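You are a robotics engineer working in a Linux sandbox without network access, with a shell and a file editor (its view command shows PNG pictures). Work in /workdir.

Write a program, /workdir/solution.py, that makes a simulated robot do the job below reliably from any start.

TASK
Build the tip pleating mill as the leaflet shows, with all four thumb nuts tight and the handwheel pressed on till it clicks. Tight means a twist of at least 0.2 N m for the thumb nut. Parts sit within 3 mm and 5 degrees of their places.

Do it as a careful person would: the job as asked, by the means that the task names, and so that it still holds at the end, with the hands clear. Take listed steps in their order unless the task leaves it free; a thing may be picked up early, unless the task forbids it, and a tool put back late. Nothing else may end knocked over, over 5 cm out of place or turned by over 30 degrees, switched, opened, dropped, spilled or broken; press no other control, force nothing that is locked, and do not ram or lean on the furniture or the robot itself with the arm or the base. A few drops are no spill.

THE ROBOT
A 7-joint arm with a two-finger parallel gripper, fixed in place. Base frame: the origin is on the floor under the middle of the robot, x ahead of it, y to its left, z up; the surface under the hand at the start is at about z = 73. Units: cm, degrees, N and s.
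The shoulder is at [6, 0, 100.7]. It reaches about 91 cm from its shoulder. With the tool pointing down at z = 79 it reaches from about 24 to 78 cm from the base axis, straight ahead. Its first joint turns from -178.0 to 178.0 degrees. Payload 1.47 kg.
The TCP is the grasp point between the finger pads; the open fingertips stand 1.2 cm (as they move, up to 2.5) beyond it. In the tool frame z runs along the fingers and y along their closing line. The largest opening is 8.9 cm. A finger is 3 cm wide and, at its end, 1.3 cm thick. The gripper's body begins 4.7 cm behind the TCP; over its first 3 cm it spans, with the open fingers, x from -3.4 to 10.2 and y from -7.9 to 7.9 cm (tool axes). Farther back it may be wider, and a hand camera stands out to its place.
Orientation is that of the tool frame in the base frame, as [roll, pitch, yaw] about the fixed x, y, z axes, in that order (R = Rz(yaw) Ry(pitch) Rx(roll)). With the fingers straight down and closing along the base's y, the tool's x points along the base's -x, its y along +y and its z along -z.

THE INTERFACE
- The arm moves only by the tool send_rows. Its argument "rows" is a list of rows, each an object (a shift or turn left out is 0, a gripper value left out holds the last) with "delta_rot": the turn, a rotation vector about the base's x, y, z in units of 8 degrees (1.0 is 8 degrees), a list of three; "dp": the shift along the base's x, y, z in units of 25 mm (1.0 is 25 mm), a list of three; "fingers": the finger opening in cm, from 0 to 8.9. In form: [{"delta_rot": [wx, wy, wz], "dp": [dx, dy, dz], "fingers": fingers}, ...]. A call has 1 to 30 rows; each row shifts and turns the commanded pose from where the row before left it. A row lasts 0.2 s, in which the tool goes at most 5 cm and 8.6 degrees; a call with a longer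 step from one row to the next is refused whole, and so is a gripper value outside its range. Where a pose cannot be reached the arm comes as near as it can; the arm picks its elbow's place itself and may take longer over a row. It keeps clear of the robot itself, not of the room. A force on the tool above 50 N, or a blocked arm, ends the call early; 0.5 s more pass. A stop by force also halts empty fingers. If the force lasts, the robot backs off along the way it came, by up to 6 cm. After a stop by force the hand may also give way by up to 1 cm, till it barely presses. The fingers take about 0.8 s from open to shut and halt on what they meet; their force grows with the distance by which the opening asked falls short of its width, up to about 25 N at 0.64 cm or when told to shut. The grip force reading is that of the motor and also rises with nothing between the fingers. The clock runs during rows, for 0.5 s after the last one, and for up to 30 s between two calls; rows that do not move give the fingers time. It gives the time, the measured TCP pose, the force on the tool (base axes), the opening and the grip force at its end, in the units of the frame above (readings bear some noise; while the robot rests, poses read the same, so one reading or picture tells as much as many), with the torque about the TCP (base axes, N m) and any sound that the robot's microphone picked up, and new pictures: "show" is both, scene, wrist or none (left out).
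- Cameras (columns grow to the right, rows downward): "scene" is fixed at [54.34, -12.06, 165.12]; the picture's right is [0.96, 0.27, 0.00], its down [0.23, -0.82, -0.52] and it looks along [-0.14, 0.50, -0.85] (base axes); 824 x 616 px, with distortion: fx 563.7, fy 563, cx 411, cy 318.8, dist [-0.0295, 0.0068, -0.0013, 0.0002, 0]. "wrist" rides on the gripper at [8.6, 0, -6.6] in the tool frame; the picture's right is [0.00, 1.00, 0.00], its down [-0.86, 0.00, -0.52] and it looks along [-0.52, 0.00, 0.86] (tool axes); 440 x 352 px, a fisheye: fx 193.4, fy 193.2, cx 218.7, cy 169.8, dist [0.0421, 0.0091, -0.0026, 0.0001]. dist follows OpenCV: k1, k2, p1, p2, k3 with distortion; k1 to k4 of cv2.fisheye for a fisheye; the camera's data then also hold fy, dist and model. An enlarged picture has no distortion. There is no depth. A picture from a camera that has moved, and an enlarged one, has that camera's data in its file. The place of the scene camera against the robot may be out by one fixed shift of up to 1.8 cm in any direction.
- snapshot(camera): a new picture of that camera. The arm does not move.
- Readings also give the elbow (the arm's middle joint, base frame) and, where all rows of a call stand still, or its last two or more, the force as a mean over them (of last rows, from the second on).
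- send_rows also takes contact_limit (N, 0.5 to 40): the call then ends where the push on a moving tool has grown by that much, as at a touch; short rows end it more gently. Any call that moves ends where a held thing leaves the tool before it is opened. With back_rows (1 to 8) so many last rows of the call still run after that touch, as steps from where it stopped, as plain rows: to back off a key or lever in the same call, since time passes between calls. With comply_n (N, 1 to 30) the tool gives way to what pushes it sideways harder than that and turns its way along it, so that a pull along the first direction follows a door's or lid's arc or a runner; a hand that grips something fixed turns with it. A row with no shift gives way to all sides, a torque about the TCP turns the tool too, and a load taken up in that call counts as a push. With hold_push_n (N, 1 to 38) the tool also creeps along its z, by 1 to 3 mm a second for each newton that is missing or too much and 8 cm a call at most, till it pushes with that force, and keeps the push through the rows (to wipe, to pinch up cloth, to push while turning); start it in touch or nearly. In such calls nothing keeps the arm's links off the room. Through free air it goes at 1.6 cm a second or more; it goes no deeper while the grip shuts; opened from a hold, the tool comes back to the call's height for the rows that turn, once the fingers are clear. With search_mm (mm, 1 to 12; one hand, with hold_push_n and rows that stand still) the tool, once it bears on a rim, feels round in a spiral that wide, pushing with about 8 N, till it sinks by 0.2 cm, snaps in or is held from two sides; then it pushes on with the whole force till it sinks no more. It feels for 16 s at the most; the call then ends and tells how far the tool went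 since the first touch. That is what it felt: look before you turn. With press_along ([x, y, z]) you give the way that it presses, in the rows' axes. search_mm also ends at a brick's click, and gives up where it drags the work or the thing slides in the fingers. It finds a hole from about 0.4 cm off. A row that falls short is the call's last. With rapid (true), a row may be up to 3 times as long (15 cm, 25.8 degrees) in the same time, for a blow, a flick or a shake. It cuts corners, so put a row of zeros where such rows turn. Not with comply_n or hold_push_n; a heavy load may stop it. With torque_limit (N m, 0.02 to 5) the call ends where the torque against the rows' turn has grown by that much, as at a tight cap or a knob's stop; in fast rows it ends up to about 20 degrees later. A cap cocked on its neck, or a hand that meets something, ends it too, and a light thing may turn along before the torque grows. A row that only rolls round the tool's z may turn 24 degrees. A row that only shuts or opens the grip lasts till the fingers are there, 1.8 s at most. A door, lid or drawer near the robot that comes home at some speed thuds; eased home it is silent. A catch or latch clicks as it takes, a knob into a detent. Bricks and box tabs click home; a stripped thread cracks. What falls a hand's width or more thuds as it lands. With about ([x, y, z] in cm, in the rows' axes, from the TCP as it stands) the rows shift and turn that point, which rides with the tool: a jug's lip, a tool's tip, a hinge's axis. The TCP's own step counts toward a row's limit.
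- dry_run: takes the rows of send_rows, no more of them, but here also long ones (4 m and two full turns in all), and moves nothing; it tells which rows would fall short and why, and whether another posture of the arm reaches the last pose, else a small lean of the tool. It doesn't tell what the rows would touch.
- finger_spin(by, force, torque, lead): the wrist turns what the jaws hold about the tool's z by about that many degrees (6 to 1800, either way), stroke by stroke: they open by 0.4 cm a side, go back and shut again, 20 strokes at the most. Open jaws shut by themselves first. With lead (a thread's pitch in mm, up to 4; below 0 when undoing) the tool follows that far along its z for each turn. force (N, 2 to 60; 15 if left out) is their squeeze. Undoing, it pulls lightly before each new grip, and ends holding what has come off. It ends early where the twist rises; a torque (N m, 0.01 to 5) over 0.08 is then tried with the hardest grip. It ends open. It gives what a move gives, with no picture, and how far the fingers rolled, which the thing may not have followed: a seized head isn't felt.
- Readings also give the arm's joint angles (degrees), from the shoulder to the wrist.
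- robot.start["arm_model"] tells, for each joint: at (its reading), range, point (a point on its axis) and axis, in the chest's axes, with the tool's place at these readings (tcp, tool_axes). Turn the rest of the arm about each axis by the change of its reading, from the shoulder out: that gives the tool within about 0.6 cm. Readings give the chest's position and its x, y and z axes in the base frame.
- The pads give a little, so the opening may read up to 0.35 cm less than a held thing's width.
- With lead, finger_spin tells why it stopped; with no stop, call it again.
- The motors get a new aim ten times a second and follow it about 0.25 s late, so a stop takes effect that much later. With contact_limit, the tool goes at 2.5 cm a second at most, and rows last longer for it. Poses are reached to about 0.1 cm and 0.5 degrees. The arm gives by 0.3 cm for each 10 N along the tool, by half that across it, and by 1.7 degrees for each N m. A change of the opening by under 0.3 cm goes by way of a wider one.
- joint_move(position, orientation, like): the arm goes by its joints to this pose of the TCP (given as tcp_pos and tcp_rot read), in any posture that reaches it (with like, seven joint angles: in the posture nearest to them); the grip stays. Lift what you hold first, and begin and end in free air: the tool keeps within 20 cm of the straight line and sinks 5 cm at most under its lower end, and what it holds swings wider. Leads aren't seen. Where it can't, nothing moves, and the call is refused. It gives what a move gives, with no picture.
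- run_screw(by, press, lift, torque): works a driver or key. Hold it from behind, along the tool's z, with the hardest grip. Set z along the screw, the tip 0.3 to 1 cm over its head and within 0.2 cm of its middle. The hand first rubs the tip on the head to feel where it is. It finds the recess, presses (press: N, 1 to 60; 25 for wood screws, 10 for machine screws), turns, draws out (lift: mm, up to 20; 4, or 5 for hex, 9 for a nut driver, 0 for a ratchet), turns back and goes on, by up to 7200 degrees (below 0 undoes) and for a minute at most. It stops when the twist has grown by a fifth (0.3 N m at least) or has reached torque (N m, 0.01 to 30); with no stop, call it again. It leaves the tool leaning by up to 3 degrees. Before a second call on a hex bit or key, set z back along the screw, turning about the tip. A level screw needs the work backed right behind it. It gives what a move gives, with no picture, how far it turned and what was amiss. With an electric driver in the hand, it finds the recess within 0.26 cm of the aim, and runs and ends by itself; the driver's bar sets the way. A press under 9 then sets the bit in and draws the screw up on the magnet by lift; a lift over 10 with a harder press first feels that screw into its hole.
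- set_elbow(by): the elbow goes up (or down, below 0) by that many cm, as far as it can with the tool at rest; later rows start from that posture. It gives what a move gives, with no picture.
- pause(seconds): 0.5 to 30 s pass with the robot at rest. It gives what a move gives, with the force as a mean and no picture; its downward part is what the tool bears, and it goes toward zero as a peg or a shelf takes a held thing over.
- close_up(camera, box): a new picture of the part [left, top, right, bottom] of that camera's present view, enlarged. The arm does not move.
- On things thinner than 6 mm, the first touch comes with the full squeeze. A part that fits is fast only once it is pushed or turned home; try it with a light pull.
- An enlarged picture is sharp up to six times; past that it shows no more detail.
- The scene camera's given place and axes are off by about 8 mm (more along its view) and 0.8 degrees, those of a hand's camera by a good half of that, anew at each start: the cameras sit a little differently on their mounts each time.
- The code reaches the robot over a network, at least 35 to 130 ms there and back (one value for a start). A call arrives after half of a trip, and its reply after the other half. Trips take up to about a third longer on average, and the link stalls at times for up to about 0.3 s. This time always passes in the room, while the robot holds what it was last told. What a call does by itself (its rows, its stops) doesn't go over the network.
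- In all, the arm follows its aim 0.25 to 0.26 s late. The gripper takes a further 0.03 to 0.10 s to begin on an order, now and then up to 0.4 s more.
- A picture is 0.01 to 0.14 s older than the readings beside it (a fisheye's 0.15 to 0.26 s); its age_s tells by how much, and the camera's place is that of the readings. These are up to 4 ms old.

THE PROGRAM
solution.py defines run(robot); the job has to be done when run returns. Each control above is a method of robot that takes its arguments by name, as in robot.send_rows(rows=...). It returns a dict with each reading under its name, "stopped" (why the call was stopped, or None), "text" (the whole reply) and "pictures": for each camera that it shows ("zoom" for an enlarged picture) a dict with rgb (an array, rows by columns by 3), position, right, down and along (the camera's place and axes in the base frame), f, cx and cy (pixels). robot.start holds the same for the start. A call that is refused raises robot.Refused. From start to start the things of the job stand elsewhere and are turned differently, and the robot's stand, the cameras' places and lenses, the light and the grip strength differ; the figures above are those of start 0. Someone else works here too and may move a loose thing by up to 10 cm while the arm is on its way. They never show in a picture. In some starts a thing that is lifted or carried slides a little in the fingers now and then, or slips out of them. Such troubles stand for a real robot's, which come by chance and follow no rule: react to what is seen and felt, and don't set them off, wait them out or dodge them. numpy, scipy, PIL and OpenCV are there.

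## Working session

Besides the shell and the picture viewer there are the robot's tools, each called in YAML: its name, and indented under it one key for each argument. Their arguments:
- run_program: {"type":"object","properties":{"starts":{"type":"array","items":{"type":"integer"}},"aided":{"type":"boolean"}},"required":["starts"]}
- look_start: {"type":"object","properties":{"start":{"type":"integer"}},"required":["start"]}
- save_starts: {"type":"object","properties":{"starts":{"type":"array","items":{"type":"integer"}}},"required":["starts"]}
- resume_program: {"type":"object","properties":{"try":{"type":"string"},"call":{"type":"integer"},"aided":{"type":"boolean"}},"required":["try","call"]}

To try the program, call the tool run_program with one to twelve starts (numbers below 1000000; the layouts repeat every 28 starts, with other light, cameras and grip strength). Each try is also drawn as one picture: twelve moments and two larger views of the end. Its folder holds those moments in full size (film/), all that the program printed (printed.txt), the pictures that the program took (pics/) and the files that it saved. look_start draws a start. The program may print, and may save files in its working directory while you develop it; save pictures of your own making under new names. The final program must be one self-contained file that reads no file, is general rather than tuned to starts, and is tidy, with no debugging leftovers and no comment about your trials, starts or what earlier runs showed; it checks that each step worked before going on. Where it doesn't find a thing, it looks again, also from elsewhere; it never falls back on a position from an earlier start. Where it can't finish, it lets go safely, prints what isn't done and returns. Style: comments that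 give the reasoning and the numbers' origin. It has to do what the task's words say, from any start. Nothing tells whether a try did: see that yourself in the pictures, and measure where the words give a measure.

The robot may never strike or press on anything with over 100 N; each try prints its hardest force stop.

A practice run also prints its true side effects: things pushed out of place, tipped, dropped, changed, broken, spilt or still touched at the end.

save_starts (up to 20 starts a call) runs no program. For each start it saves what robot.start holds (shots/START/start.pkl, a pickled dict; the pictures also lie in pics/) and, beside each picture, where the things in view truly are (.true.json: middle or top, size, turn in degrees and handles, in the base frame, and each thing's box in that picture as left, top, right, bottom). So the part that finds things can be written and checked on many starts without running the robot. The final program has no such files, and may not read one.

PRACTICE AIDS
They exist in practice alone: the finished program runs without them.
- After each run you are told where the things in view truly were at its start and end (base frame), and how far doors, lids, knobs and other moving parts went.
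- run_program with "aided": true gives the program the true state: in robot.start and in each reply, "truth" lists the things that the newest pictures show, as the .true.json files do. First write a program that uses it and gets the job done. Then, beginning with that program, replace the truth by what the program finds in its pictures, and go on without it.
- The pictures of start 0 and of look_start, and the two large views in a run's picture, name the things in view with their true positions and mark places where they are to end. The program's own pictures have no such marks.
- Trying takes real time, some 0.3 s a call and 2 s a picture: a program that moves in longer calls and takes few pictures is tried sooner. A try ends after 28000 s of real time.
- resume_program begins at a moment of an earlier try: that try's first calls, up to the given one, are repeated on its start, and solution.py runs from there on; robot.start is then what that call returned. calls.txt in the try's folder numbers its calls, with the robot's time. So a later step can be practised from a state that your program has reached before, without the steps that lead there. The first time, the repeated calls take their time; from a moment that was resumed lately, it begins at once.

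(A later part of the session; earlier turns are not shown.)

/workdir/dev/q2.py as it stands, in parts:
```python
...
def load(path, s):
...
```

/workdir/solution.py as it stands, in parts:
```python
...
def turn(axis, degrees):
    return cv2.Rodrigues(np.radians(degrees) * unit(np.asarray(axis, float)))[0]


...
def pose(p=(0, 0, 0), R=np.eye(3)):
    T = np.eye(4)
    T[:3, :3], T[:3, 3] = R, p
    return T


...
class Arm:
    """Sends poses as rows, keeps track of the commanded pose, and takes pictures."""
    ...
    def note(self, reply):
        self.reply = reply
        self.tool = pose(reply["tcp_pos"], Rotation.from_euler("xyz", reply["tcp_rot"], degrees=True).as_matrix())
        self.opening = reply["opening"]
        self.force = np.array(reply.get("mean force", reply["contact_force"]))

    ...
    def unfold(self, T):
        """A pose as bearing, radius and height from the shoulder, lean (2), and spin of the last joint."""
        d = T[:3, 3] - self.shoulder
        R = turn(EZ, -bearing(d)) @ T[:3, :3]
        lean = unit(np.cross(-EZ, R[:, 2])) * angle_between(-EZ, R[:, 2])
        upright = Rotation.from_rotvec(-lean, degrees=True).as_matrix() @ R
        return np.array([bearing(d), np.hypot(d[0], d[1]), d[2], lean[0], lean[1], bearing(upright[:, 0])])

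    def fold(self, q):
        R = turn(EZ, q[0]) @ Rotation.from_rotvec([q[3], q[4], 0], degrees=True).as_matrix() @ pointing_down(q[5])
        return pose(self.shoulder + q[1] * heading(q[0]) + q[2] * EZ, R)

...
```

```bash
cd /workdir; grep -E '!!|plan' runs/038_start225/log.txt | cut -c1-170 | head -120
```

```text
[18 29s] plan brown block   [-15.9   6.3   0. ] direct w1.8 lean 0 spin -43 slack 22.6 cost 3.4 (0.6s)
[21 53s] plan brown block   [-15.9   6.3   0. ] direct w1.8 lean 0 spin -42 slack 22.7 cost 3.3 (0.5s)
[25 63s] !! take brown block False o 3.09 J7 46/42 off [-0.   -0.05  6.47]
[25 63s] plan brown block   [-15.9   6.3   0. ] direct w1.8 lean 0 spin 138 slack 22.7 cost 5.1 (0.8s)
[27 70s] !! survey wrist brown[-16.   6.]>[-23.  10.] missing - 2.0s
[27 70s] !! examine brown block False
[27 70s] plan brown block   [-22.7   9.6   0. ] direct w1.8 lean 0 spin 130 slack 16.4 cost 3.8 (0.6s)
[42 92s] !! make_out brown block sup 0.64/0.64 4 [-22.7   9.6   0. ] rest 0 tilt 0 
[42 92s] !! examine brown block False
[42 92s] plan brown block   [-22.7   9.6   0. ] direct w1.8 lean 0 spin -50 slack 16.3 cost 3.8 (0.6s)
[45 122s] plan brown block   [-22.7   9.6   0. ] direct w1.8 lean 0 spin -50 slack 16.4 cost 3.3 (0.6s)
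[50 134s] !! SLIP brown block [-13.32   4.61  12.04] o 0.0
[54 140s] !! survey wrist +brown[-28.  12.] missing - 2.0s
[63 156s] !! make_out brown block sup 0.69/0.69 4 [-28.2  12.2   1.4] rest 2 tilt 1 
[63 156s] plan brown block   [-28.2  12.2   1.4] aside[-40.   0.   2.] w1.8 lean 1 spin 125 slack 12.1 cost 47.6 (0.6s)
[63 156s] plan brown block FINE  [-28.2  12.2   1.4] aside[-40.   0.   2.] w1.8 lean 1 spin 125 slack 12.1 cost 48.3 (11.6s)
[66 189s] plan brown block   [-28.2  12.2   1.5] aside[-40.   0.   2.] w1.8 lean 0 spin 126 slack 11.7 cost 47.5 (0.9s)
[66 189s] plan brown block FINE  [-28.2  12.2   1.5] aside[-40.   0.   2.] w1.8 lean 0 spin 126 slack 11.7 cost 48.2 (13.5s)
[75 225s] plan brown block   [-40.1   0.5   1.5] aside[-39.   1.   2.] w7.6 lean 0 spin 9 slack 10.7 cost 25.0 (1.7s)
[77 231s] !! survey wrist white[-27.  17.]>[-30.  18.] missing - 1.4s
[90 252s] !! make_out brown block sup 0.62/0.62 4 [-40.1   0.3   1.5] rest 2 tilt 0 
[90 252s] !! examine brown block False
[90 252s] plan brown block   [-40.1   0.3   1.5] aside[-39.   1.   2.] w7.6 lean 0 spin 9 slack 10.8 cost 25.3 (1.7s)
[93 288s] plan brown block   [-40.1   0.4   1.5] aside[-39.   1.   2.] w7.6 lean 0 spin 9 slack 10.8 cost 24.5 (1.9s)
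[102 314s] plan brown block   [-39.3   0.8   0.9] aside[-40.   1.   0.] w7.6 lean 0 spin 69 slack 11.4 cost 12.1 (2.8s)
[117 339s] !! make_out brown block sup 0.68/0.68 4 [-38.8   1.    0.9] rest 1 tilt 0 
[117 339s] !! examine brown block False
[117 339s] plan brown block   [-38.8   1.    0.9] aside[-40.   1.   0.] w7.6 lean 0 spin 69 slack 11.7 cost 12.7 (2.7s)
[120 373s] plan brown block   [-38.8   1.1   0.9] aside[-40.   1.   0.] w7.6 lean 0 spin 69 slack 11.6 cost 11.8 (2.8s)
[129 399s] plan brown block   [-40.    0.4   0. ] direct w1.8 lean 0 spin -20 slack 11.7 cost 3.9 (0.5s)
[144 426s] !! make_out brown block sup 0.58/0.58 4 [-39.7   0.5   0. ] rest 0 tilt 0 
[144 426s] !! examine brown block False
[144 426s] plan brown block   [-39.7   0.5   0. ] direct w1.8 lean 0 spin -20 slack 11.9 cost 4.2 (0.6s)
[147 460s] plan brown block   [-39.7   0.5   0. ] direct w1.8 lean 0 spin -20 slack 11.9 cost 3.4 (0.4s)
[158 485s] plan brown block   [-40.9  13.7   0. ] direct w1.8 lean 0 spin -94 slack 1.9 cost 4.0 (0.7s)
[161 491s] plan brown block   [-41.1  13.8   0. ] direct w1.8 lean 0 spin -91 slack 1.8 cost 3.9 (0.5s)
[172 517s] plan steel roller   [17.1  6.7  2.2] direct w3.0 lean 0 spin -74 slack 26.8 cost 1.8 (1.1s)
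[175 523s] plan steel roller   [17.1  6.9  2.3] direct w3.0 lean 0 spin -74 slack 26.7 cost 1.1 (0.8s)
[186 550s] plan white block   [-27.6   0.5   0. ] direct w1.8 lean 0 spin -47 slack 20.7 cost 2.4 (0.8s)
[189 557s] plan white block   [-27.5   0.5   0. ] direct w1.8 lean 0 spin -47 slack 20.8 cost 2.0 (0.4s)
[194 568s] !! SLIP white block [-11.95   0.53  14.44] o 0.01
[198 573s] !! survey wrist +white[-17.   1.] missing - 1.9s
[207 589s] !! make_out white block sup 0.77/0.77 4 [-19.8  -0.    0.9] rest 1 tilt 0 
[207 589s] plan white block   [-19.8  -0.    0.9] aside[-26.   3.   1.] w3.0 lean 0 spin -15 slack 26.4 cost 35.1 (1.0s)
[207 589s] plan white block FINE  [-19.8  -0.    0.9] aside[-26.   3.   1.] w3.0 lean 0 spin -15 slack 26.4 cost 36.0 (14.8s)
[210 625s] plan white block   [-19.8  -0.    0.9] aside[-26.   3.   1.] w3.0 lean 0 spin -15 slack 26.4 cost 34.3 (1.2s)
[210 625s] plan white block FINE  [-19.8  -0.    0.9] aside[-26.   3.   1.] w3.0 lean 0 spin -15 slack 26.4 cost 35.2 (13.4s)
[219 661s] plan white block   [-26.4   3.    0.9] aside[-24.   3.   0.] w7.6 lean 15 spin -121 slack 24.2 cost 11.7 (3.5s)
[234 687s] !! make_out white block sup 0.77/0.77 4 [-26.3   3.    0.9] rest 1 tilt 0 
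[234 687s] !! examine white block False
[234 687s] plan white block   [-26.3   3.    0.9] aside[-24.   3.   0.] w7.6 lean 15 spin -121 slack 24.3 cost 11.7 (3.2s)
[238 726s] plan white block   [-26.3   3.    0.9] aside[-24.   3.   0.] w7.6 lean 15 spin -121 slack 24.3 cost 11.2 (2.9s)
[243 744s] !! SLIP white block [-24.03   3.47   6.74] o 0.0
[248 753s] !! survey wrist +white[-24.   1.] missing - 1.4s
[257 768s] !! make_out white block sup 0.70/0.70 4 [-24.4   0.7   0.7] rest 1 tilt 5 
[257 768s] plan white block   [-24.4   0.7   0.7] aside[-26.   1.   0.] w7.6 lean 10 spin 4 slack 16.4 cost 12.3 (1.4s)
[260 797s] plan white block   [-24.4   0.7   0.9] aside[-26.   1.   0.] w7.6 lean 15 spin 4 slack 14.1 cost 12.3 (2.6s)
[269 825s] plan white block   [-25.7   1.8   0. ] direct w1.8 lean 0 spin 21 slack 20.9 cost 2.7 (0.5s)
[284 852s] !! make_out white block sup 0.71/0.71 4 [-26.    1.1   3. ] rest 0 tilt 0 
[284 852s] !! examine white block False
[284 852s] plan white block   [-26.    1.1   3. ] direct w1.8 lean 0 spin 21 slack 21.3 cost 2.9 (0.6s)
[287 884s] plan white block   [-25.9   1.2   3. ] direct w1.8 lean 0 spin 21 slack 21.3 cost 2.1 (0.4s)
[300 910s] plan white block   [-29.9  18.5   0. ] direct w1.8 lean 0 spin -96 slack 5.0 cost 2.5 (0.9s)
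[303 915s] plan white block   [-29.9  18.5   0. ] direct w1.8 lean 0 spin -96 slack 5.0 cost 2.1 (0.7s)
[309 929s] !! hold white block SLID sup 0.76/0.76 d [ 0.01 -0.    0.26] rot -0.0 
[314 940s] plan brass roller   [16.8 12.9  2.2] direct w3.0 lean 0 spin -75 slack 20.8 cost 1.8 (1.1s)
[317 946s] plan brass roller   [16.7 12.8  2.4] direct w3.0 lean 0 spin -76 slack 20.9 cost 1.1 (0.4s)
[328 969s] plan blue block   [-16.3  18.1   0. ] direct w7.6 lean 0 spin 135 slack 11.8 cost 4.0 (0.6s)
[332 981s] plan blue block   [-16.5  17.8   0. ] direct w7.6 lean 0 spin 135 slack 12.0 cost 3.4 (0.6s)
[345 1006s] plan blue block   [-21.8 -13.9   0. ] direct w7.6 lean 0 spin 100 slack 34.8 cost 3.5 (0.5s)
[348 1010s] plan blue block   [-21.6 -13.8   0. ] direct w7.6 lean 0 spin 100 slack 34.9 cost 3.2 (0.6s)
[359 1033s] plan thumb nut   [ 4.6 19.3  0. ] direct w2.6 lean 0 spin 150 slack 16.0 cost 3.5 (1.2s)
[362 1038s] plan thumb nut   [ 4.6 19.5  0. ] direct w2.6 lean 0 spin 152 slack 15.8 cost 3.8 (1.1s)
[367 1051s] !! SLIP thumb nut [-5.78  3.21 17.25] o 0.0
[371 1055s] !! survey wrist +thumb[ 5. 17.] missing - 1.5s
[380 1069s] !! make_out thumb nut sup 0.60/0.60 4 [ 5.1 17.6  1.5] rest 2 tilt 0 
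[380 1069s] plan thumb nut   [ 5.1 17.6  1.5] aside[-16.  14.   2.] w2.6 lean 15 spin -117 slack 20.5 cost 26.2 (12.4s)
[383 1102s] plan thumb nut   [ 5.1 17.6  1.5] aside[-16.  14.   2.] w2.6 lean 15 spin -117 slack 20.5 cost 26.1 (12.1s)
[392 1140s] plan thumb nut   [-16.   13.6   1.2] aside[-16.  14.   0.] w2.6 lean 0 spin -82 slack 15.8 cost 9.3 (3.5s)
[409 1168s] !! make_out thumb nut sup 0.40/0.40 4 [-16.2  14.9   1.6] rest 1 tilt 43 
[409 1168s] !! examine thumb nut False
[409 1168s] plan thumb nut   [-16.2  14.9   1.6] aside[-16.  14.   2.] w2.6 lean 9 spin 18 slack 16.2 cost 32.8 (2.5s)
[409 1168s] plan thumb nut FINE  [-16.2  14.9   1.6] aside[-16.  14.   2.] w2.6 lean 9 spin 18 slack 16.2 cost 33.6 (11.9s)
[424 1223s] !! make_out thumb nut sup 0.41/0.41 4 [-15.8  14.3   1.9] rest 2 tilt 14 
[424 1223s] !! examine thumb nut False
[424 1223s] plan thumb nut   [-15.8  14.3   1.9] aside[-16.  14.   2.] w2.6 lean 2 spin -112 slack 16.9 cost 20.9 (10.4s)
[439 1273s] !! make_out thumb nut sup 0.42/0.42 4 [-16.2  13.9   1.7] rest 2 tilt 39 
[439 1273s] !! examine thumb nut False
[439 1273s] plan thumb nut   [-16.2  13.9   1.7] aside[-16.  14.   2.] w2.6 lean 6 spin 106 slack 14.5 cost 19.7 (3.2s)
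[442 1303s] plan thumb nut   [-16.2  13.9   1.8] aside[-16.  14.   2.] w2.6 lean 7 spin 91 slack 18.0 cost 19.5 (3.8s)
[445 1313s] !! HOLD UNSEEN thumb nut sup 0.37/0.45 d [ 0.19  0.09 -0.33] rot -0.0
[448 1319s] !! HOLD UNSEEN thumb nut sup 0.36/0.41 d [-0.1   0.13 -0.15] rot 0.0
[448 1319s] !! hold thumb nut SWUNG sup 0.36/0.41 d [-0.1   0.13 -0.15] rot 0.0 
[451 1329s] plan thumb nut   [-16.6  13.8   1.2] aside[-16.  14.   0.] w2.6 lean 0 spin -82 slack 15.4 cost 9.9 (3.6s)
[467 1358s] !! make_out thumb nut sup 0.67/0.67 4 [-16.7  13.3  -0.1] rest 0 tilt 5 
[467 1358s] !! examine thumb nut False
[467 1358s] plan thumb nut   [-16.7  13.3  -0.1] direct w2.6 lean 5 spin 125 slack 16.7 cost 1.4 (1.2s)
[470 1387s] plan thumb nut   [-16.8  13.3   0. ] direct w2.6 lean 0 spin 127 slack 16.0 cost 1.2 (3.4s)
[489 1566s] plan thumb nut   [15.3 -8.8  0. ] direct w2.6 lean 0 spin -38 slack 42.3 cost 1.0 (2.5s)
[492 1572s] plan thumb nut   [15.4 -8.8  0. ] direct w2.6 lean 0 spin -37 slack 42.2 cost 0.9 (3.2s)
[511 1763s] plan thumb nut   [36.1 19.9  0. ] direct w2.6 lean 0 spin 29 slack 7.9 cost 0.7 (2.6s)
[514 1769s] plan thumb nut   [36.2 20.2  0. ] direct w2.6 lean 0 spin 29 slack 7.6 cost 0.7 (1.6s)
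[533 1960s] plan thumb nut   [36.4 26.4  0. ] direct w2.6 lean 0 spin -44 slack 1.9 cost 1.9 (1.9s)
[536 1966s] plan thumb nut   [36.4 26.4  0. ] direct w2.6 lean 0 spin -44 slack 1.9 cost 1.5 (1.6s)
[557 2154s] plan handwheel   [29.4 12.8  3.2] direct w5.0 lean 0 spin -64 slack 17.8 cost 2.4 (2.0s)
[560 2159s] plan handwheel   [28.  12.7  3.3] direct w5.0 lean 0 spin -62 slack 17.1 cost 1.8 (1.9s)
[573 2191s] plan catch tray   [-13.   -4.4   0. ] direct w5.6 lean 0 spin 125 slack 33.9 cost 4.6 (3.0s)
[577 2204s] plan catch tray   [-13.   -4.3   0. ] direct w5.6 lean 0 spin 125 slack 33.9 cost 4.4 (2.8s)
[590 2240s] plan feed guide   [23.8 -4.   0. ] direct w0.8 lean 0 spin 156 slack 34.5 cost 4.7 (2.1s)
[593 2248s] plan feed guide   [23.9 -4.   0. ] direct w0.8 lean 0 spin 156 slack 34.4 cost 4.1 (1.5s)
```

```bash
cd /workdir; sed -n '/^\[33[0-9] /,/^\[357 /p' runs/038_start233/log.txt | cut -c1-260; echo; grep -E '!!' runs/038_start229/log.txt | cut -c1-150 | head -60
```

```text
[331 1425s] hold feed guide  sup 0.62/0.62 d [ 0.01 -0.    0.  ] rot -0.0 
[332 1425s]     send_rows ['stopped in row 27: the force on the tool changed by as much as was asked; the commanded pose now lies on the r'] F [-0.6, 0.4, -0.7] o 5.59
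[334 1435s] plan feed guide   [ 19.4 -10.2   0. ] direct w0.8 lean 0 spin -105 slack 25.8 cost 3.7 (1.9s)
[335 1435s]     send_rows ['out of reach, approached as far as the arm can: row 30 (row 30: joint 6, 7 at its end (1 is at the shoulder); '] F [-0.4, -0.3, -0.5] o 2.13
[336 1444s]     send_rows ['out of reach, approached as far as the arm can: row 1 (row 1: joint 6, 7 at its end (1 is at the shoulder); sh'] F [0.3, -0.3, 0.3] o 2.13
[337 1445s]     send_rows ['out of reach, approached as far as the arm can: row 5 (row 5: joint 6, 7 at its end (1 is at the shoulder); sh'] F [0.1, -1.0, 1.8] o 2.13
[337 1447s] !! NOT AT [-1.14 -2.79  8.98] [  6.82 -11.61  45.76] [59.5, 67.7, -99.1, 106.8, -101.1, -94.6, 175.4] [24.04, 20.57, 112.83]
[338 1447s]     set_elbow ['out of reach, approached as far as the arm can: row 1'] F [-0.4, -0.4, -0.1] o 2.13
[339 1449s] elbow [24.04, 20.57, 112.83] > [24.14, 20.61, 112.6] [59.5, 67.7, -99.0, 106.7, -101.1, -94.6, 175.4] 2.2000000000000455
[339 1449s] !! GO FAILED [ 20.67 -12.04  20.09] [19.5  -9.25 11.15] [59.5, 67.7, -99.0, 106.7, -101.1, -94.6, 175.4]
[339 1449s] plan feed guide   [ 19.4 -10.2   0. ] direct w5.6 lean 0 spin -104 slack 26.7 cost 8.7 (2.6s)
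[340 1449s]     send_rows ['out of reach, approached as far as the arm can: row 2 (row 2: joint 6, 7 at its end (1 is at the shoulder); sh'] F [0.4, 0.6, -0.5] o 6.87
[341 1453s]     send_rows ['out of reach, approached as far as the arm can: row 2 (row 2: joint 6, 7 at its end (1 is at the shoulder); sh'] F [-0.2, 0.4, 0.1] o 6.87
[341 1454s] !! NOT AT [-0.63 -2.03 12.64] [  5.02 -13.39  46.  ] [61.2, 66.3, -102.1, 107.5, -102.3, -94.3, 175.1] [23.05, 20.97, 113.65]
[342 1454s]     set_elbow ['out of reach, approached as far as the arm can: row 1'] F [0.5, 0.4, -0.3] o 6.87
[343 1456s] elbow [23.05, 20.97, 113.65] > [23.36, 20.41, 113.52] [61.2, 66.4, -102.1, 107.4, -102.3, -94.3, 175.1] 2.1000000000001364
[343 1456s] !! GO FAILED [ 20.74 -12.36  22.09] [ 19.74 -10.49   9.48] [61.2, 66.4, -102.1, 107.4, -102.3, -94.3, 175.1]
[343 1456s] plan feed guide   [ 19.4 -10.2   0. ] direct w0.8 lean 0 spin -105 slack 25.8 cost 9.0 (2.4s)
[344 1456s]     send_rows ['out of reach, approached as far as the arm can: row 2 (row 2: joint 6, 7 at its end (1 is at the shoulder); sh'] F [-0.1, -0.1, -0.3] o 2.13
[345 1460s]     send_rows ['out of reach, approached as far as the arm can: row 2 (row 2: joint 6, 7 at its end (1 is at the shoulder); sh'] F [0.7, 0.6, -0.1] o 2.13
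[345 1461s] !! NOT AT [-1.44 -3.18 12.62] [  3.73 -14.7   45.68] [62.4, 65.4, -104.5, 107.7, -103.1, -94.2, 175.6] [22.79, 20.64, 114.11]
[346 1461s]     set_elbow ['out of reach, approached as far as the arm can: row 1'] F [0.6, 0.5, 0.6] o 2.13
[347 1464s] elbow [22.79, 20.64, 114.11] > [22.79, 20.64, 114.11] [62.4, 65.4, -104.5, 107.6, -103.1, -94.3, 175.6] 2.199999999999818
[347 1464s] !! GO FAILED [ 20.73 -12.52  23.77] [19.5  -9.25 11.15] [62.4, 65.4, -104.5, 107.6, -103.1, -94.3, 175.6]
[347 1464s] plan feed guide   [ 19.4 -10.2   0. ] direct w0.8 lean 30 spin -116 slack 20.8 cost 13.6 (2.4s)
[348 1464s]     send_rows ['out of reach, approached as far as the arm can: row 2 (row 2: joint 6, 7 at its end (1 is at the shoulder); sh'] F [-0.2, -0.6, 0.2] o 2.13
[349 1467s]     send_rows ['out of reach, approached as far as the arm can: row 2 (row 2: joint 6, 7 at its end (1 is at the shoulder); sh'] F [-0.5, -0.4, -0.7] o 2.13
[349 1468s] !! NOT AT [-1.48 -7.14 14.59] [30.81 -3.17 48.91] [63.3, 65.0, -106.0, 107.9, -103.6, -93.9, 175.6] [22.48, 20.99, 114.36]
[350 1468s]     set_elbow ['out of reach, approached as far as the arm can: row 1'] F [0.3, -0.6, 0.3] o 2.13
[351 1470s] elbow [22.48, 20.99, 114.36] > [22.48, 20.99, 114.36] [63.3, 65.0, -105.9, 107.9, -103.6, -93.9, 175.6] 2.2000000000000455
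[351 1470s] !! GO FAILED [ 20.79 -12.64  24.66] [16.8  -6.55 10.07] [63.3, 65.0, -105.9, 107.9, -103.6, -93.9, 175.6]
[351 1470s] plan feed guide   [ 19.4 -10.2   0. ] direct w0.8 lean 30 spin -90 slack 27.4 cost 13.7 (2.0s)
[352 1470s]     send_rows ['out of reach, approached as far as the arm can: row 2 (row 2: joint 6, 7 at its end (1 is at the shoulder); sh'] F [0.5, -0.3, -0.4] o 2.13
[353 1474s]     send_rows ['out of reach, approached as far as the arm can: row 2 (row 2: joint 6, 7 at its end (1 is at the shoulder); sh'] F [0.5, 0.4, 0.6] o 2.13
[354 1482s] !! UNTWIST [63.0, 65.3, -107.2, 107.8, -103.3, -94.9, 175.7] > [14.5, -11.4, -3.0, 109.4, -0.5, 81.9, 0.5]
[356 1487s] !! survey wrist feed [ 19. -10.]>[ 22. -12.] missing - 0.4s
[356 1487s] !! examine feed guide False
[356 1487s] plan feed guide   [ 21.6 -12.4   0. ] direct w0.8 lean 0 spin -99 slack 26.6 cost 3.0 (0.9s)
[371 1508s] !! make_out feed guide sup 0.68/0.68 4 [ 21.6 -12.5   0. ] rest 0 tilt 0 
[371 1508s] !! examine feed guide False
[371 1508s] plan feed guide   [ 21.6 -12.5   0. ] direct w0.8 lean 0 spin -99 slack 26.6 cost 3.4 (1.2s)
[375 1547s] examine feed guide True sup 0.67 rest 0 tilt 0 moved [-0.01  0.03  0.  ] 
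[375 1547s] plan feed guide   [ 21.6 -12.5   0. ] direct w0.8 lean 0 spin -99 slack 26.6 cost 2.8 (0.8s)
[378 1554s] grip feed guide  sup 0.68/0.68 d [-0.06  0.02  0.01] rot 0.0 
[379 1556s] take feed guide True o 0.85 J7 92/99 off [0.08 0.   2.1 ]
[381 1562s] hold feed guide  sup 0.74/0.74 d [-0.02 -0.    0.01] rot -0.0 
[383 1570s] push feed guide True short -0.07 F [-0.6 -0.5  2.9]
[386 1573s] confirm feed guide True 1 sup 0.75 [-0.01  0.1  -0.03] 

[25 59s] !! take brown block False o 3.1 J7 41/49 off [0.04 0.05 6.46]
[27 66s] !! survey wrist brown[-17. -12.]>[-17.  -5.] blue [-31.  19.]>[-32.  21.] missing - 1.2s
[27 66s] !! examine brown block False
[42 94s] !! make_out brown block sup 0.64/0.64 4 [-16.8  -4.9   0. ] rest 0 tilt 0 
[42 94s] !! examine brown block False
[50 136s] !! SLIP brown block [-11.41  -2.36  13.83] o 0.0
[54 141s] !! survey wrist +brown[-19.  -2.] missing - 2.0s
[63 157s] !! make_out brown block sup 0.65/0.65 4 [-19.4  -2.3   1.5] rest 2 tilt 0 
[90 254s] !! make_out brown block sup 0.59/0.59 4 [-37.6   5.3   1.5] rest 2 tilt 0 
[90 254s] !! examine brown block False
[97 301s] !! SLIP brown block [-38.27   5.92   4.24] o 0.0
[101 307s] !! survey wrist +brown[-38.   6.] missing - 1.6s
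[110 322s] !! make_out brown block sup 0.60/0.60 4 [-38.1   5.6   1.4] rest 2 tilt 11 
[116 362s] !! grip brown block SLID sup 0.39/0.64 d [-0.22  0.01 -0.04] rot -10.0 
[137 404s] !! make_out brown block sup 0.63/0.63 4 [-36.4   6.3   0.9] rest 1 tilt 0 
[137 404s] !! examine brown block False
[165 493s] !! survey wrist thumb[-10.   0.]>[-11.   1.] missing - 0.8s
[168 498s] !! make_out brown block sup 0.63/0.63 4 [-37.9   5.7   0. ] rest 0 tilt 0 
[168 498s] !! examine brown block False
[205 602s] !! hold steel roller SLID sup 0.62/0.62 d [ 0.02 -0.01  0.16] rot -0.0 
[218 632s] !! SLIP white block [-7.35  3.26 17.6 ] o 0.01
[222 639s] !! survey wrist +white[-12.  12.] missing - 1.7s
[231 654s] !! make_out white block sup 0.68/0.68 4 [-12.4  12.1   0.9] rest 1 tilt 0 
[240 713s] !! SLIP white block [-38.64   4.24   8.64] o 0.02
[244 719s] !! survey wrist +white[-41.   1.] missing - 1.4s
[250 729s] !! survey wrist thumb[-11.   1.]>[-10.   0.] missing - 0.7s
[253 733s] !! survey wrist thumb[-10.   0.]>[-11.   1.] missing - 0.7s
[253 733s] !! make_out white block sup 0.77/0.77 4 [-41.5   1.3   0.9] rest 1 tilt 0 
[267 795s] !! survey wrist thumb[-11.   1.]>[-9. -0.] missing - 0.7s
[280 815s] !! make_out white block sup 0.69/0.69 4 [-40.2   4.2   3. ] rest 0 tilt 0 
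[280 815s] !! examine white block False
[308 900s] !! felt white block ['ch: [-0.1, 0.0, -6.16]'] stopped in row 5: it sank and bears agai
[321 924s] !! hold brass roller SLID sup 0.68/0.68 d [-0.01  0.    0.5 ] rot -0.0 
[363 1005s] !! survey wrist thumb[-9. -0.]>[-12.   0.] missing - 0.5s
[372 1018s] !! make_out thumb nut sup 0.65/0.65 4 [-11.5   0.5   0. ] rest 0 tilt 0 
[372 1018s] !! examine thumb nut False
[453 1645s] !! felt thumb nut ['h: [-0.19, 0.0, -0.72]'] stopped in row 5: it sank and bears agai
```

```bash
cd /workdir; ls runs/038_start233 | head; sed -n '318,345p' runs/038_start233/calls.txt | cut -c1-250; sed -n '/^\[31[0-9] /,/^\[335 /p' runs/038_start233/log.txt | cut -c1-220; python - <<'E'
import pickle
s=pickle.load(open('shots/5/start.pkl','rb')); print(s['arm_model'])
E
grep -l "UNTWIST" runs/03[0-8]*/log.txt runs/02[5-9]*/log.txt
```

```text
calls.txt
film
film.png
log.txt
pics
printed.txt
solution.py
318 1330.1 s close_up
319 1367.2 s send_rows
320 1371.5 s send_rows
321 1371.6 s snapshot
322 1372.2 s close_up
323 1405.8 s send_rows
324 1407.5 s send_rows
325 1407.7 s close_up
326 1410.7 s send_rows
327 1418.9 s send_rows
328 1421.7 s send_rows
329 1424.9 s send_rows
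330 1425.0 s close_up
331 1431.8 s send_rows
332 1432.8 s send_rows
333 1434.9 s send_rows
334 1444.1 s send_rows
335 1445.0 s send_rows
336 1446.7 s send_rows
337 1447.6 s set_elbow
338 1448.9 s pause
339 1453.0 s send_rows
340 1454.1 s send_rows
341 1455.0 s set_elbow
342 1456.2 s pause
343 1460.3 s send_rows
344 1461.4 s send_rows
345 1462.3 s set_elbow
[318 1330s] !! make_out feed guide sup 0.68/0.68 4 [ 10.5 -11.    2.5] rest 1 tilt 11 
[318 1330s] !! examine feed guide False
[318 1330s] plan feed guide   [ 10.5 -11.    2.5] aside[ 20. -10.   2.] w8.4 lean 17 spin -118 slack 29.8 cost 40.0 (2.1s)
[318 1330s] plan feed guide FINE  [ 10.5 -11.    2.5] aside[ 20. -11.   4.] w5.6 lean 47 spin 124 slack 44.5 cost 25.6 (23.9s)
[322 1372s] examine feed guide True sup 0.65 rest 1 tilt 11 moved [0.   0.01 0.07] 
[322 1372s] plan feed guide   [ 10.5 -11.    2.5] aside[ 20. -10.   2.] w8.4 lean 17 spin -118 slack 29.7 cost 40.4 (2.7s)
[322 1372s] plan feed guide FINE  [ 10.5 -11.    2.5] aside[ 20. -11.   4.] w5.6 lean 47 spin 124 slack 44.6 cost 25.0 (28.2s)
[325 1408s] grip feed guide  sup 0.72/0.74 d [-0.03  0.01  0.06] rot -0.0 
[326 1411s] take feed guide True o 5.59 J7 24/-122 off [ 1.15 -0.9   1.41]
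[329 1422s] !! UNTWIST [26.9, 7.7, -18.4, 89.6, -176.5, -63.4, 98.2] > [26.9, 7.7, -18.4, 89.6, -176.5, -63.4, 98.2]
[331 1425s] hold feed guide  sup 0.62/0.62 d [ 0.01 -0.    0.  ] rot -0.0 
[332 1425s]     send_rows ['stopped in row 27: the force on the tool changed by as much as was asked; the commanded pose now lies on the r'] F [-0.6, 0.4, -0.7] o 5.59
[334 1435s] plan feed guide   [ 19.4 -10.2   0. ] direct w0.8 lean 0 spin -105 slack 25.8 cost 3.7 (1.9s)
[335 1435s]     send_rows ['out of reach, approached as far as the arm can: row 30 (row 30: joint 6, 7 at its end (1 is at the shoulder); '] F [-0.4, -0.3, -0.5] o 2.13
{'at': [67.09, -5.01, 1.58, 100.94, 0.13, 84.06, -111.36], 'range': [[-175.0, 175.0], [-116.0, 118.0], [-175.0, 175.0], [-3.0, 181.0], [-175.0, 175.0], [-95.0, 178.0], [-175.0, 175.0]], 'point': [[6.0, 0.0, 0.0], [6.0, 0.0, 0.0], [5.0, -2.36, 29.19], [6.91, 2.51, 29.65], [19.58, 35.0, 33.82], [19.58, 35.0, 33.82], [22.35, 42.07, 24.12]], 'axis': [[0.0, 0.0, 1.0], [-0.9211, 0.3893, 0.0], [-0.034, -0.0805, 0.9962], [-0.9314, 0.3639, -0.0024], [0.3622, 0.9264, -0.1033], [-0.9314, 0.3641, -0.0001], [0.0001, 0.0001, -1.0]], 'slides': [False, False, False, False, False, False, False], 'tcp': [22.35, 42.07, 9.14], 'tool_axes': [[-1.0, -0.0002, -0.0001], [-0.0002, 1.0, 0.0001], [0.0001, 0.0001, -1.0]]}
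runs/030_start100/log.txt
runs/030_start131/log.txt
runs/030_start147/log.txt
runs/030_start187/log.txt
runs/030_start62/log.txt
runs/030_start70/log.txt
runs/030_start85/log.txt
runs/030_start87/log.txt
runs/030_start89/log.txt
runs/030_start94/log.txt
runs/038_start233/log.txtgrep: runs/02[5-9]*/log.txt: No such file or directory
```

```bash
cd /workdir; grep -E '!!|plan' runs/038_start233/log.txt | sed -n '/feed/,$p' | cut -c1-190 | head -30
```

```text
[265 1170s] plan feed guide   [37.4 -8.2  0. ] direct w0.8 lean 0 spin 83 slack 14.8 cost 2.7 (1.4s)
[268 1176s] plan feed guide   [37.4 -8.2  0. ] direct w0.8 lean 0 spin 82 slack 14.8 cost 2.5 (0.7s)
[273 1188s] !! SLIP feed guide [14.75 -7.75 16.81] o 0.0
[277 1194s] !! survey wrist +feed [ 10. -11.] missing - 2.2s
[286 1210s] !! make_out feed guide sup 0.70/0.70 4 [ 10.5 -11.    2.4] rest 1 tilt 11 
[286 1210s] plan feed guide   [ 10.5 -11.    2.4] aside[ 20. -10.   2.] w8.4 lean 16 spin -118 slack 29.8 cost 40.0 (1.9s)
[286 1210s] plan feed guide FINE  [ 10.5 -11.    2.4] aside[ 20. -11.   4.] w5.6 lean 47 spin 124 slack 44.5 cost 25.5 (23.7s)
[302 1271s] !! make_out feed guide sup 0.67/0.67 4 [ 10.5 -11.    2.4] rest 1 tilt 11 
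[302 1271s] !! examine feed guide False
[302 1271s] plan feed guide   [ 10.5 -11.    2.4] aside[ 20. -10.   2.] w8.4 lean 16 spin -118 slack 29.9 cost 40.0 (3.4s)
[302 1271s] plan feed guide FINE  [ 10.5 -11.    2.4] aside[ 20. -11.   4.] w5.6 lean 47 spin 124 slack 44.5 cost 25.7 (25.3s)
[318 1330s] !! make_out feed guide sup 0.68/0.68 4 [ 10.5 -11.    2.5] rest 1 tilt 11 
[318 1330s] !! examine feed guide False
[318 1330s] plan feed guide   [ 10.5 -11.    2.5] aside[ 20. -10.   2.] w8.4 lean 17 spin -118 slack 29.8 cost 40.0 (2.1s)
[318 1330s] plan feed guide FINE  [ 10.5 -11.    2.5] aside[ 20. -11.   4.] w5.6 lean 47 spin 124 slack 44.5 cost 25.6 (23.9s)
[322 1372s] plan feed guide   [ 10.5 -11.    2.5] aside[ 20. -10.   2.] w8.4 lean 17 spin -118 slack 29.7 cost 40.4 (2.7s)
[322 1372s] plan feed guide FINE  [ 10.5 -11.    2.5] aside[ 20. -11.   4.] w5.6 lean 47 spin 124 slack 44.6 cost 25.0 (28.2s)
[329 1422s] !! UNTWIST [26.9, 7.7, -18.4, 89.6, -176.5, -63.4, 98.2] > [26.9, 7.7, -18.4, 89.6, -176.5, -63.4, 98.2]
[334 1435s] plan feed guide   [ 19.4 -10.2   0. ] direct w0.8 lean 0 spin -105 slack 25.8 cost 3.7 (1.9s)
[337 1447s] !! NOT AT [-1.14 -2.79  8.98] [  6.82 -11.61  45.76] [59.5, 67.7, -99.1, 106.8, -101.1, -94.6, 175.4] [24.04, 20.57, 112.83]
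[339 1449s] !! GO FAILED [ 20.67 -12.04  20.09] [19.5  -9.25 11.15] [59.5, 67.7, -99.0, 106.7, -101.1, -94.6, 175.4]
[339 1449s] plan feed guide   [ 19.4 -10.2   0. ] direct w5.6 lean 0 spin -104 slack 26.7 cost 8.7 (2.6s)
[341 1454s] !! NOT AT [-0.63 -2.03 12.64] [  5.02 -13.39  46.  ] [61.2, 66.3, -102.1, 107.5, -102.3, -94.3, 175.1] [23.05, 20.97, 113.65]
[343 1456s] !! GO FAILED [ 20.74 -12.36  22.09] [ 19.74 -10.49   9.48] [61.2, 66.4, -102.1, 107.4, -102.3, -94.3, 175.1]
[343 1456s] plan feed guide   [ 19.4 -10.2   0. ] direct w0.8 lean 0 spin -105 slack 25.8 cost 9.0 (2.4s)
[345 1461s] !! NOT AT [-1.44 -3.18 12.62] [  3.73 -14.7   45.68] [62.4, 65.4, -104.5, 107.7, -103.1, -94.2, 175.6] [22.79, 20.64, 114.11]
[347 1464s] !! GO FAILED [ 20.73 -12.52  23.77] [19.5  -9.25 11.15] [62.4, 65.4, -104.5, 107.6, -103.1, -94.3, 175.6]
[347 1464s] plan feed guide   [ 19.4 -10.2   0. ] direct w0.8 lean 30 spin -116 slack 20.8 cost 13.6 (2.4s)
[349 1468s] !! NOT AT [-1.48 -7.14 14.59] [30.81 -3.17 48.91] [63.3, 65.0, -106.0, 107.9, -103.6, -93.9, 175.6] [22.48, 20.99, 114.36]
[351 1470s] !! GO FAILED [ 20.79 -12.64  24.66] [16.8  -6.55 10.07] [63.3, 65.0, -105.9, 107.9, -103.6, -93.9, 175.6]
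```

View /workdir/runs/038_start233/film.png

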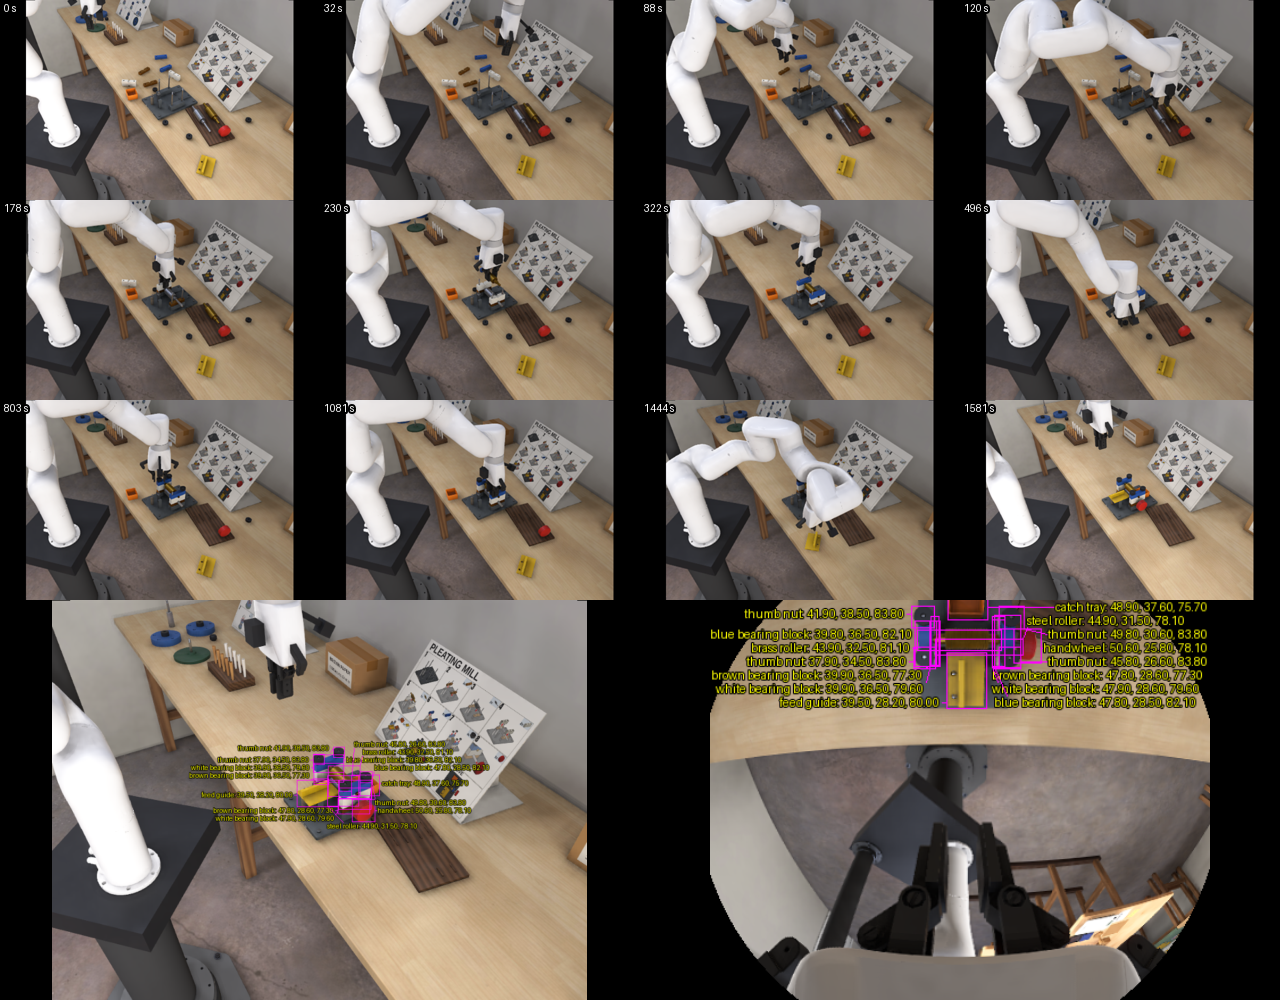

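```bash
cd /workdir; cat src/*.py > solution.py; cat >> solution.py <<'E'
def run(robot):
    arm = Arm.__new__(Arm); arm.robot = robot
    arm.note(robot.start); arm.shoulder = np.array([6, 0, 100.7]); arm.aim = arm.tool.copy()
    print(robot.start["tcp_pos"], robot.start["tcp_rot"], robot.start["joint angles"])
    az = arm.unfold(arm.tool)[0]
    for r, h, lean, spin, like in ((42, 8, 0, 0, True), (42, 8, 0, 90, True), (42, 8, 0, -90, True), (50, 15, -20, 0, True), (42, 8, 0, 0, False)):
        T = arm.fold([az, r, h, 0, lean, spin])
        o = Rotation.from_matrix(T[:3, :3]).as_euler("xyz", degrees=True)
        try:
            k = dict(like=[az, -10, 0, 110, 0, 80, -spin]) if like else {}
            r_ = robot.joint_move(position=T[:3, 3].tolist(), orientation=o.tolist(), **k)
            print(r, h, lean, spin, like, 'OK', r_["joint angles"]); break
        except robot.Refused as e:
            print(r, h, lean, spin, like, 'refused', e)
E
```

```text
(no output)
```

resume_program:
  try: "038_start233"
  call: 328

```text
start 233: the program ran to its end; ended at 811 s after 1 calls; force stops 0; side effects: none; picture: runs/039_start233/film.png
truly, at the start (base frame, cm): brown bearing block middle [30.8, 43.6, 73.7], turned -49.0 degrees; brown bearing block middle [24.2, 54.3, 73.7], turned -28.0 degrees; white bearing block middle [20.0, 40.5, 74.5], turned -81.0 degrees; white bearing block middle [42.0, 53.1, 74.5], turned 56.0 degrees; blue bearing block middle [35.7, 59.6, 74.0], turned 141.0 degrees; blue bearing block middle [29.9, 71.3, 74.0], turned 116.0 degrees; steel roller middle [59.9, 22.6, 75.3], turned 34.0 degrees; brass roller middle [64.0, 27.2, 75.3], turned 34.0 degrees; feed guide middle [64.5, 0.3, 74.0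], turned -8.0 degrees; catch tray middle [24.4, 31.9, 74.5], turned 123.0 degrees; handwheel middle [70.2, 16.5, 76.3], turned -146.0 degrees; thumb nut middle [56.2, 12.2, 73.7], turned -43.0 degrees; thumb nut middle [34.6, 39.0, 73.7], turned 163.0 degrees; thumb nut middle [44.9, 17.5, 73.7], turned -102.0 degrees; thumb nut middle [80.8, 28.1, 73.7], turned 2.0 degrees
truly, at the end (base frame, cm): brown bearing block middle [39.9, 36.5, 77.3], turned -45.0 degrees; brown bearing block middle [24.2, 54.3, 73.7], turned -28.0 degrees; white bearing block middle [20.0, 40.5, 74.5], turned -81.0 degrees; white bearing block middle [42.0, 53.1, 74.5], turned 56.0 degrees; blue bearing block middle [35.7, 59.6, 74.0], turned 141.0 degrees; blue bearing block middle [29.9, 71.3, 74.0], turned 116.0 degrees; steel roller middle [59.9, 22.6, 75.3], turned 34.0 degrees; brass roller middle [64.0, 27.2, 75.3], turned 34.0 degrees; feed guide middle [64.5, 0.3, 74.0], turned -8.0 degrees; catch tray middle [24.4, 31.9, 74.5], turned 123.0 degrees; handwheel middle [70.2, 16.5, 76.3], turned -146.0 degrees; thumb nut middle [56.2, 12.2, 73.7], turned -43.0 degrees; thumb nut middle [34.6, 39.0, 73.7], turned 163.0 degrees; thumb nut middle [44.9, 17.5, 73.7], turned -102.0 degrees; thumb nut middle [80.8, 28.1, 73.7], turned 2.0 degrees; roller board middle [63.5, 22.7, 73.6], turned -56.0 degrees
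[34.14, 24.96, 111.59] [-159.6, 16.7, -156.1] [-60.8, 36.2, 138.5, 116.9, -47.7, 100.8, -120.7]
42 8 0 0 True OK [40.5, -11.2, 1.1, 109.2, 0.1, 82.1, -0.1]
```

```bash
cd /workdir; cat src/*.py > solution.py; cat >> solution.py <<'E'
def run(robot):
    arm = Arm(robot)
    def jm(q, like):
        T = arm.fold(q)
        o = Rotation.from_matrix(T[:3, :3]).as_euler("xyz", degrees=True)
        try:
            arm.note(robot.joint_move(position=T[:3, 3].tolist(), orientation=o.tolist(), like=like)); arm.aim = arm.tool.copy()
            return None
        except robot.Refused as e:
            return str(e)[:200]
    az = 17
    for spin, like in ((82, [26.9, 7.7, -18.4, 89.6, -176.5, -63.4, 98.2]), (120, [26.9, 7.7, -18.4, 89.6, -176.5, -63.4, 60]), (-60, [17, 7, 0, 90, 170, -60, -120]), (0, [17, 7, 0, 90, -170, -60, 170])):
        print('to', spin, jm([az, 45, 6, 0, -20, spin], like), arm.reply["joint angles"])
        for r, h, lean, sp in ((42, 8, 0, 0), (42, 8, 0, spin), (42, 8, 0, 90), (42, 8, 0, -90), (50, 15, -20, 0), (55, 25, -60, 0)):
            e = jm([az, r, h, 0, lean, sp], [az, -10, 0, 110, 0, 80, -sp])
            print('   ', r, h, lean, sp, e, arm.reply["joint angles"])
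            if not e: break
E
```

```text
(no output)
```

run_program:
  starts: [233]

```text
start 233: the program ran to its end; ended at 35 s after 8 calls; force stops 0; side effects: none; picture: runs/040_start233/film.png
truly, at the start (base frame, cm): brown bearing block middle [30.8, 43.6, 73.7], turned -49.0 degrees; brown bearing block middle [24.2, 54.3, 73.7], turned -28.0 degrees; white bearing block middle [20.0, 40.5, 74.5], turned -81.0 degrees; white bearing block middle [42.0, 53.1, 74.5], turned 56.0 degrees; blue bearing block middle [35.7, 59.6, 74.0], turned 141.0 degrees; blue bearing block middle [29.9, 71.3, 74.0], turned 116.0 degrees; steel roller middle [59.9, 22.6, 75.3], turned 34.0 degrees; brass roller middle [64.0, 27.2, 75.3], turned 34.0 degrees; feed guide middle [64.5, 0.3, 74.0], turned -8.0 degrees; catch tray middle [24.4, 31.9, 74.5], turned 123.0 degrees; handwheel middle [70.2, 16.5, 76.3], turned -146.0 degrees; thumb nut middle [56.2, 12.2, 73.7], turned -43.0 degrees; thumb nut middle [34.6, 39.0, 73.7], turned 163.0 degrees; thumb nut middle [44.9, 17.5, 73.7], turned -102.0 degrees; thumb nut middle [80.8, 28.1, 73.7], turned 2.0 degrees
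truly, at the end (base frame, cm): brown bearing block middle [30.8, 43.6, 73.7], turned -49.0 degrees; brown bearing block middle [24.2, 54.3, 73.7], turned -28.0 degrees; white bearing block middle [20.0, 40.5, 74.5], turned -81.0 degrees; white bearing block middle [42.0, 53.1, 74.5], turned 56.0 degrees; blue bearing block middle [35.7, 59.6, 74.0], turned 141.0 degrees; blue bearing block middle [29.9, 71.3, 74.0], turned 116.0 degrees; steel roller middle [59.9, 22.6, 75.3], turned 34.0 degrees; brass roller middle [64.0, 27.2, 75.3], turned 34.0 degrees; feed guide middle [64.5, 0.3, 74.0], turned -8.0 degrees; catch tray middle [24.4, 31.9, 74.5], turned 123.0 degrees; handwheel middle [70.2, 16.5, 76.3], turned -146.0 degrees; thumb nut middle [56.2, 12.2, 73.7], turned -43.0 degrees; thumb nut middle [34.6, 39.0, 73.7], turned 163.0 degrees; thumb nut middle [44.9, 17.5, 73.7], turned -102.0 degrees; thumb nut middle [80.8, 28.1, 73.7], turned 2.0 degrees; roller board middle [63.5, 22.7, 73.6], turned -56.0 degrees
to 82 None [39.3, 7.5, -25.7, 90.5, -175.4, -62.9, 94.2]
    42 8 0 0 None [19.7, -11.4, -2.4, 109.4, -0.5, 81.9, 0.2]
to 120 None [34.1, 7.3, -19.7, 90.4, -176.3, -62.8, 57.0]
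    42 8 0 0 None [18.2, -11.4, -1.0, 109.4, -0.3, 81.9, 0.2]
to -60 None [-5.2, 7.2, 25.2, 90.8, 175.8, -62.4, -116.7]
    42 8 0 0 None [12.4, -11.6, 4.1, 109.5, 0.8, 81.9, -0.7]
to 0 None [95.5, -49.1, -55.3, 124.1, -50.4, 73.3, 37.4]
    42 8 0 0 None [17.4, -11.1, -0.5, 109.1, -0.1, 82.3, 0.2]
```

```bash
cd /workdir; grep -hE -A3 "FORCED FLIP True" runs/030_*/log.txt | grep -E "FLIP|UNTWIST" | cut -c1-170 | head -40; echo; grep -h UNTWIST runs/030_*/log.txt | awk -F'>' '{a=$1; sub(/.*UNTWIST /,"",a); gsub(/ /,"",a); b=$2; gsub(/ /,"",b); if (a==b) print "SAME", $0; else n++} END {print n, "ok"}'; grep -h "flip refused" runs/030_*/log.txt | cut -c1-250 | head -5
```

```text
SAME [261 1142s] !! UNTWIST [56.1, 7.6, -37.1, 91.1, -173.4, -62.8, 98.0] > [56.1, 7.6, -37.1, 91.1, -173.4, -62.8, 98.0]
26 ok
[143 314s] !! flip refused it found no way there; nothing moved
[145 308s] !! flip refused it found no way there; nothing moved
[141 307s] !! flip refused it found no way there; nothing moved
[141 293s] !! flip refused it found no way there; nothing moved
[250 725s] !! flip refused it found no way there; nothing moved
```

```bash
cd /workdir; cat src/*.py > solution.py; cat >> solution.py <<'E'
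def run(robot):
    arm = Arm(robot); m = robot.start["arm_model"]
    def fk(q):
        T = np.eye(4)
        for a, b, p, ax in zip(q, m["at"], m["point"], m["axis"]):
            T = T @ pose(p, turn(ax, a - b)) @ pose(-np.array(p))
        return pose(robot.start["chest position"]) @ T @ pose(m["tcp"], Rotation.from_matrix(np.array(m["tool_axes"]).T).as_matrix())
    def jm(T, like):
        o = Rotation.from_matrix(T[:3, :3]).as_euler("xyz", degrees=True)
        try:
            arm.note(robot.joint_move(position=T[:3, 3].tolist(), orientation=o.tolist(), like=list(map(float, like)))); arm.aim = arm.tool.copy()
            return True
        except robot.Refused as e:
            return False
    rng = np.random.default_rng(1)
    Q = [[26.9, 7.7, -18.4, 89.6, -174.5, -63.4, 98.2], [56.1, 7.6, -37.1, 91.1, -173.4, -62.8, 98.0]]
    Q += [[30, 7.6, rng.uniform(-30, 30), 90, s * rng.uniform(165, 174), -63, j7] for j7 in (-160, -100, -40, 20, 80, 110, 160) for s in (-1, 1)]
    for q in Q:
        row = []
        for r, h, lean, sp in ((42, 8, 0, 0), (42, 8, 0, 90), (42, 8, 0, -90), (50, 15, -20, 0), (55, 22, -50, 0)):
            if arm.reply["joint angles"][5] > 0 or not row:
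                if not jm(fk(q), q): 
                    jm(arm.fold([30, 50, 20, 0, -40, 0]), [30, -10, 0, 110, 0, 80, 0]); jm(fk(q), q)
            if arm.reply["joint angles"][5] > 0: row.append('?'); continue
            j = arm.reply["joint angles"]; az = arm.unfold(arm.tool)[0]
            row.append('ok' if jm(arm.fold([az, r, h, 0, lean, sp]), [az, -10, 0, 110, 0, 80, -sp]) and arm.reply["joint angles"][5] > 0 else 'NO')
        print(np.round(q), row)
E
```

```text
(no output)
```

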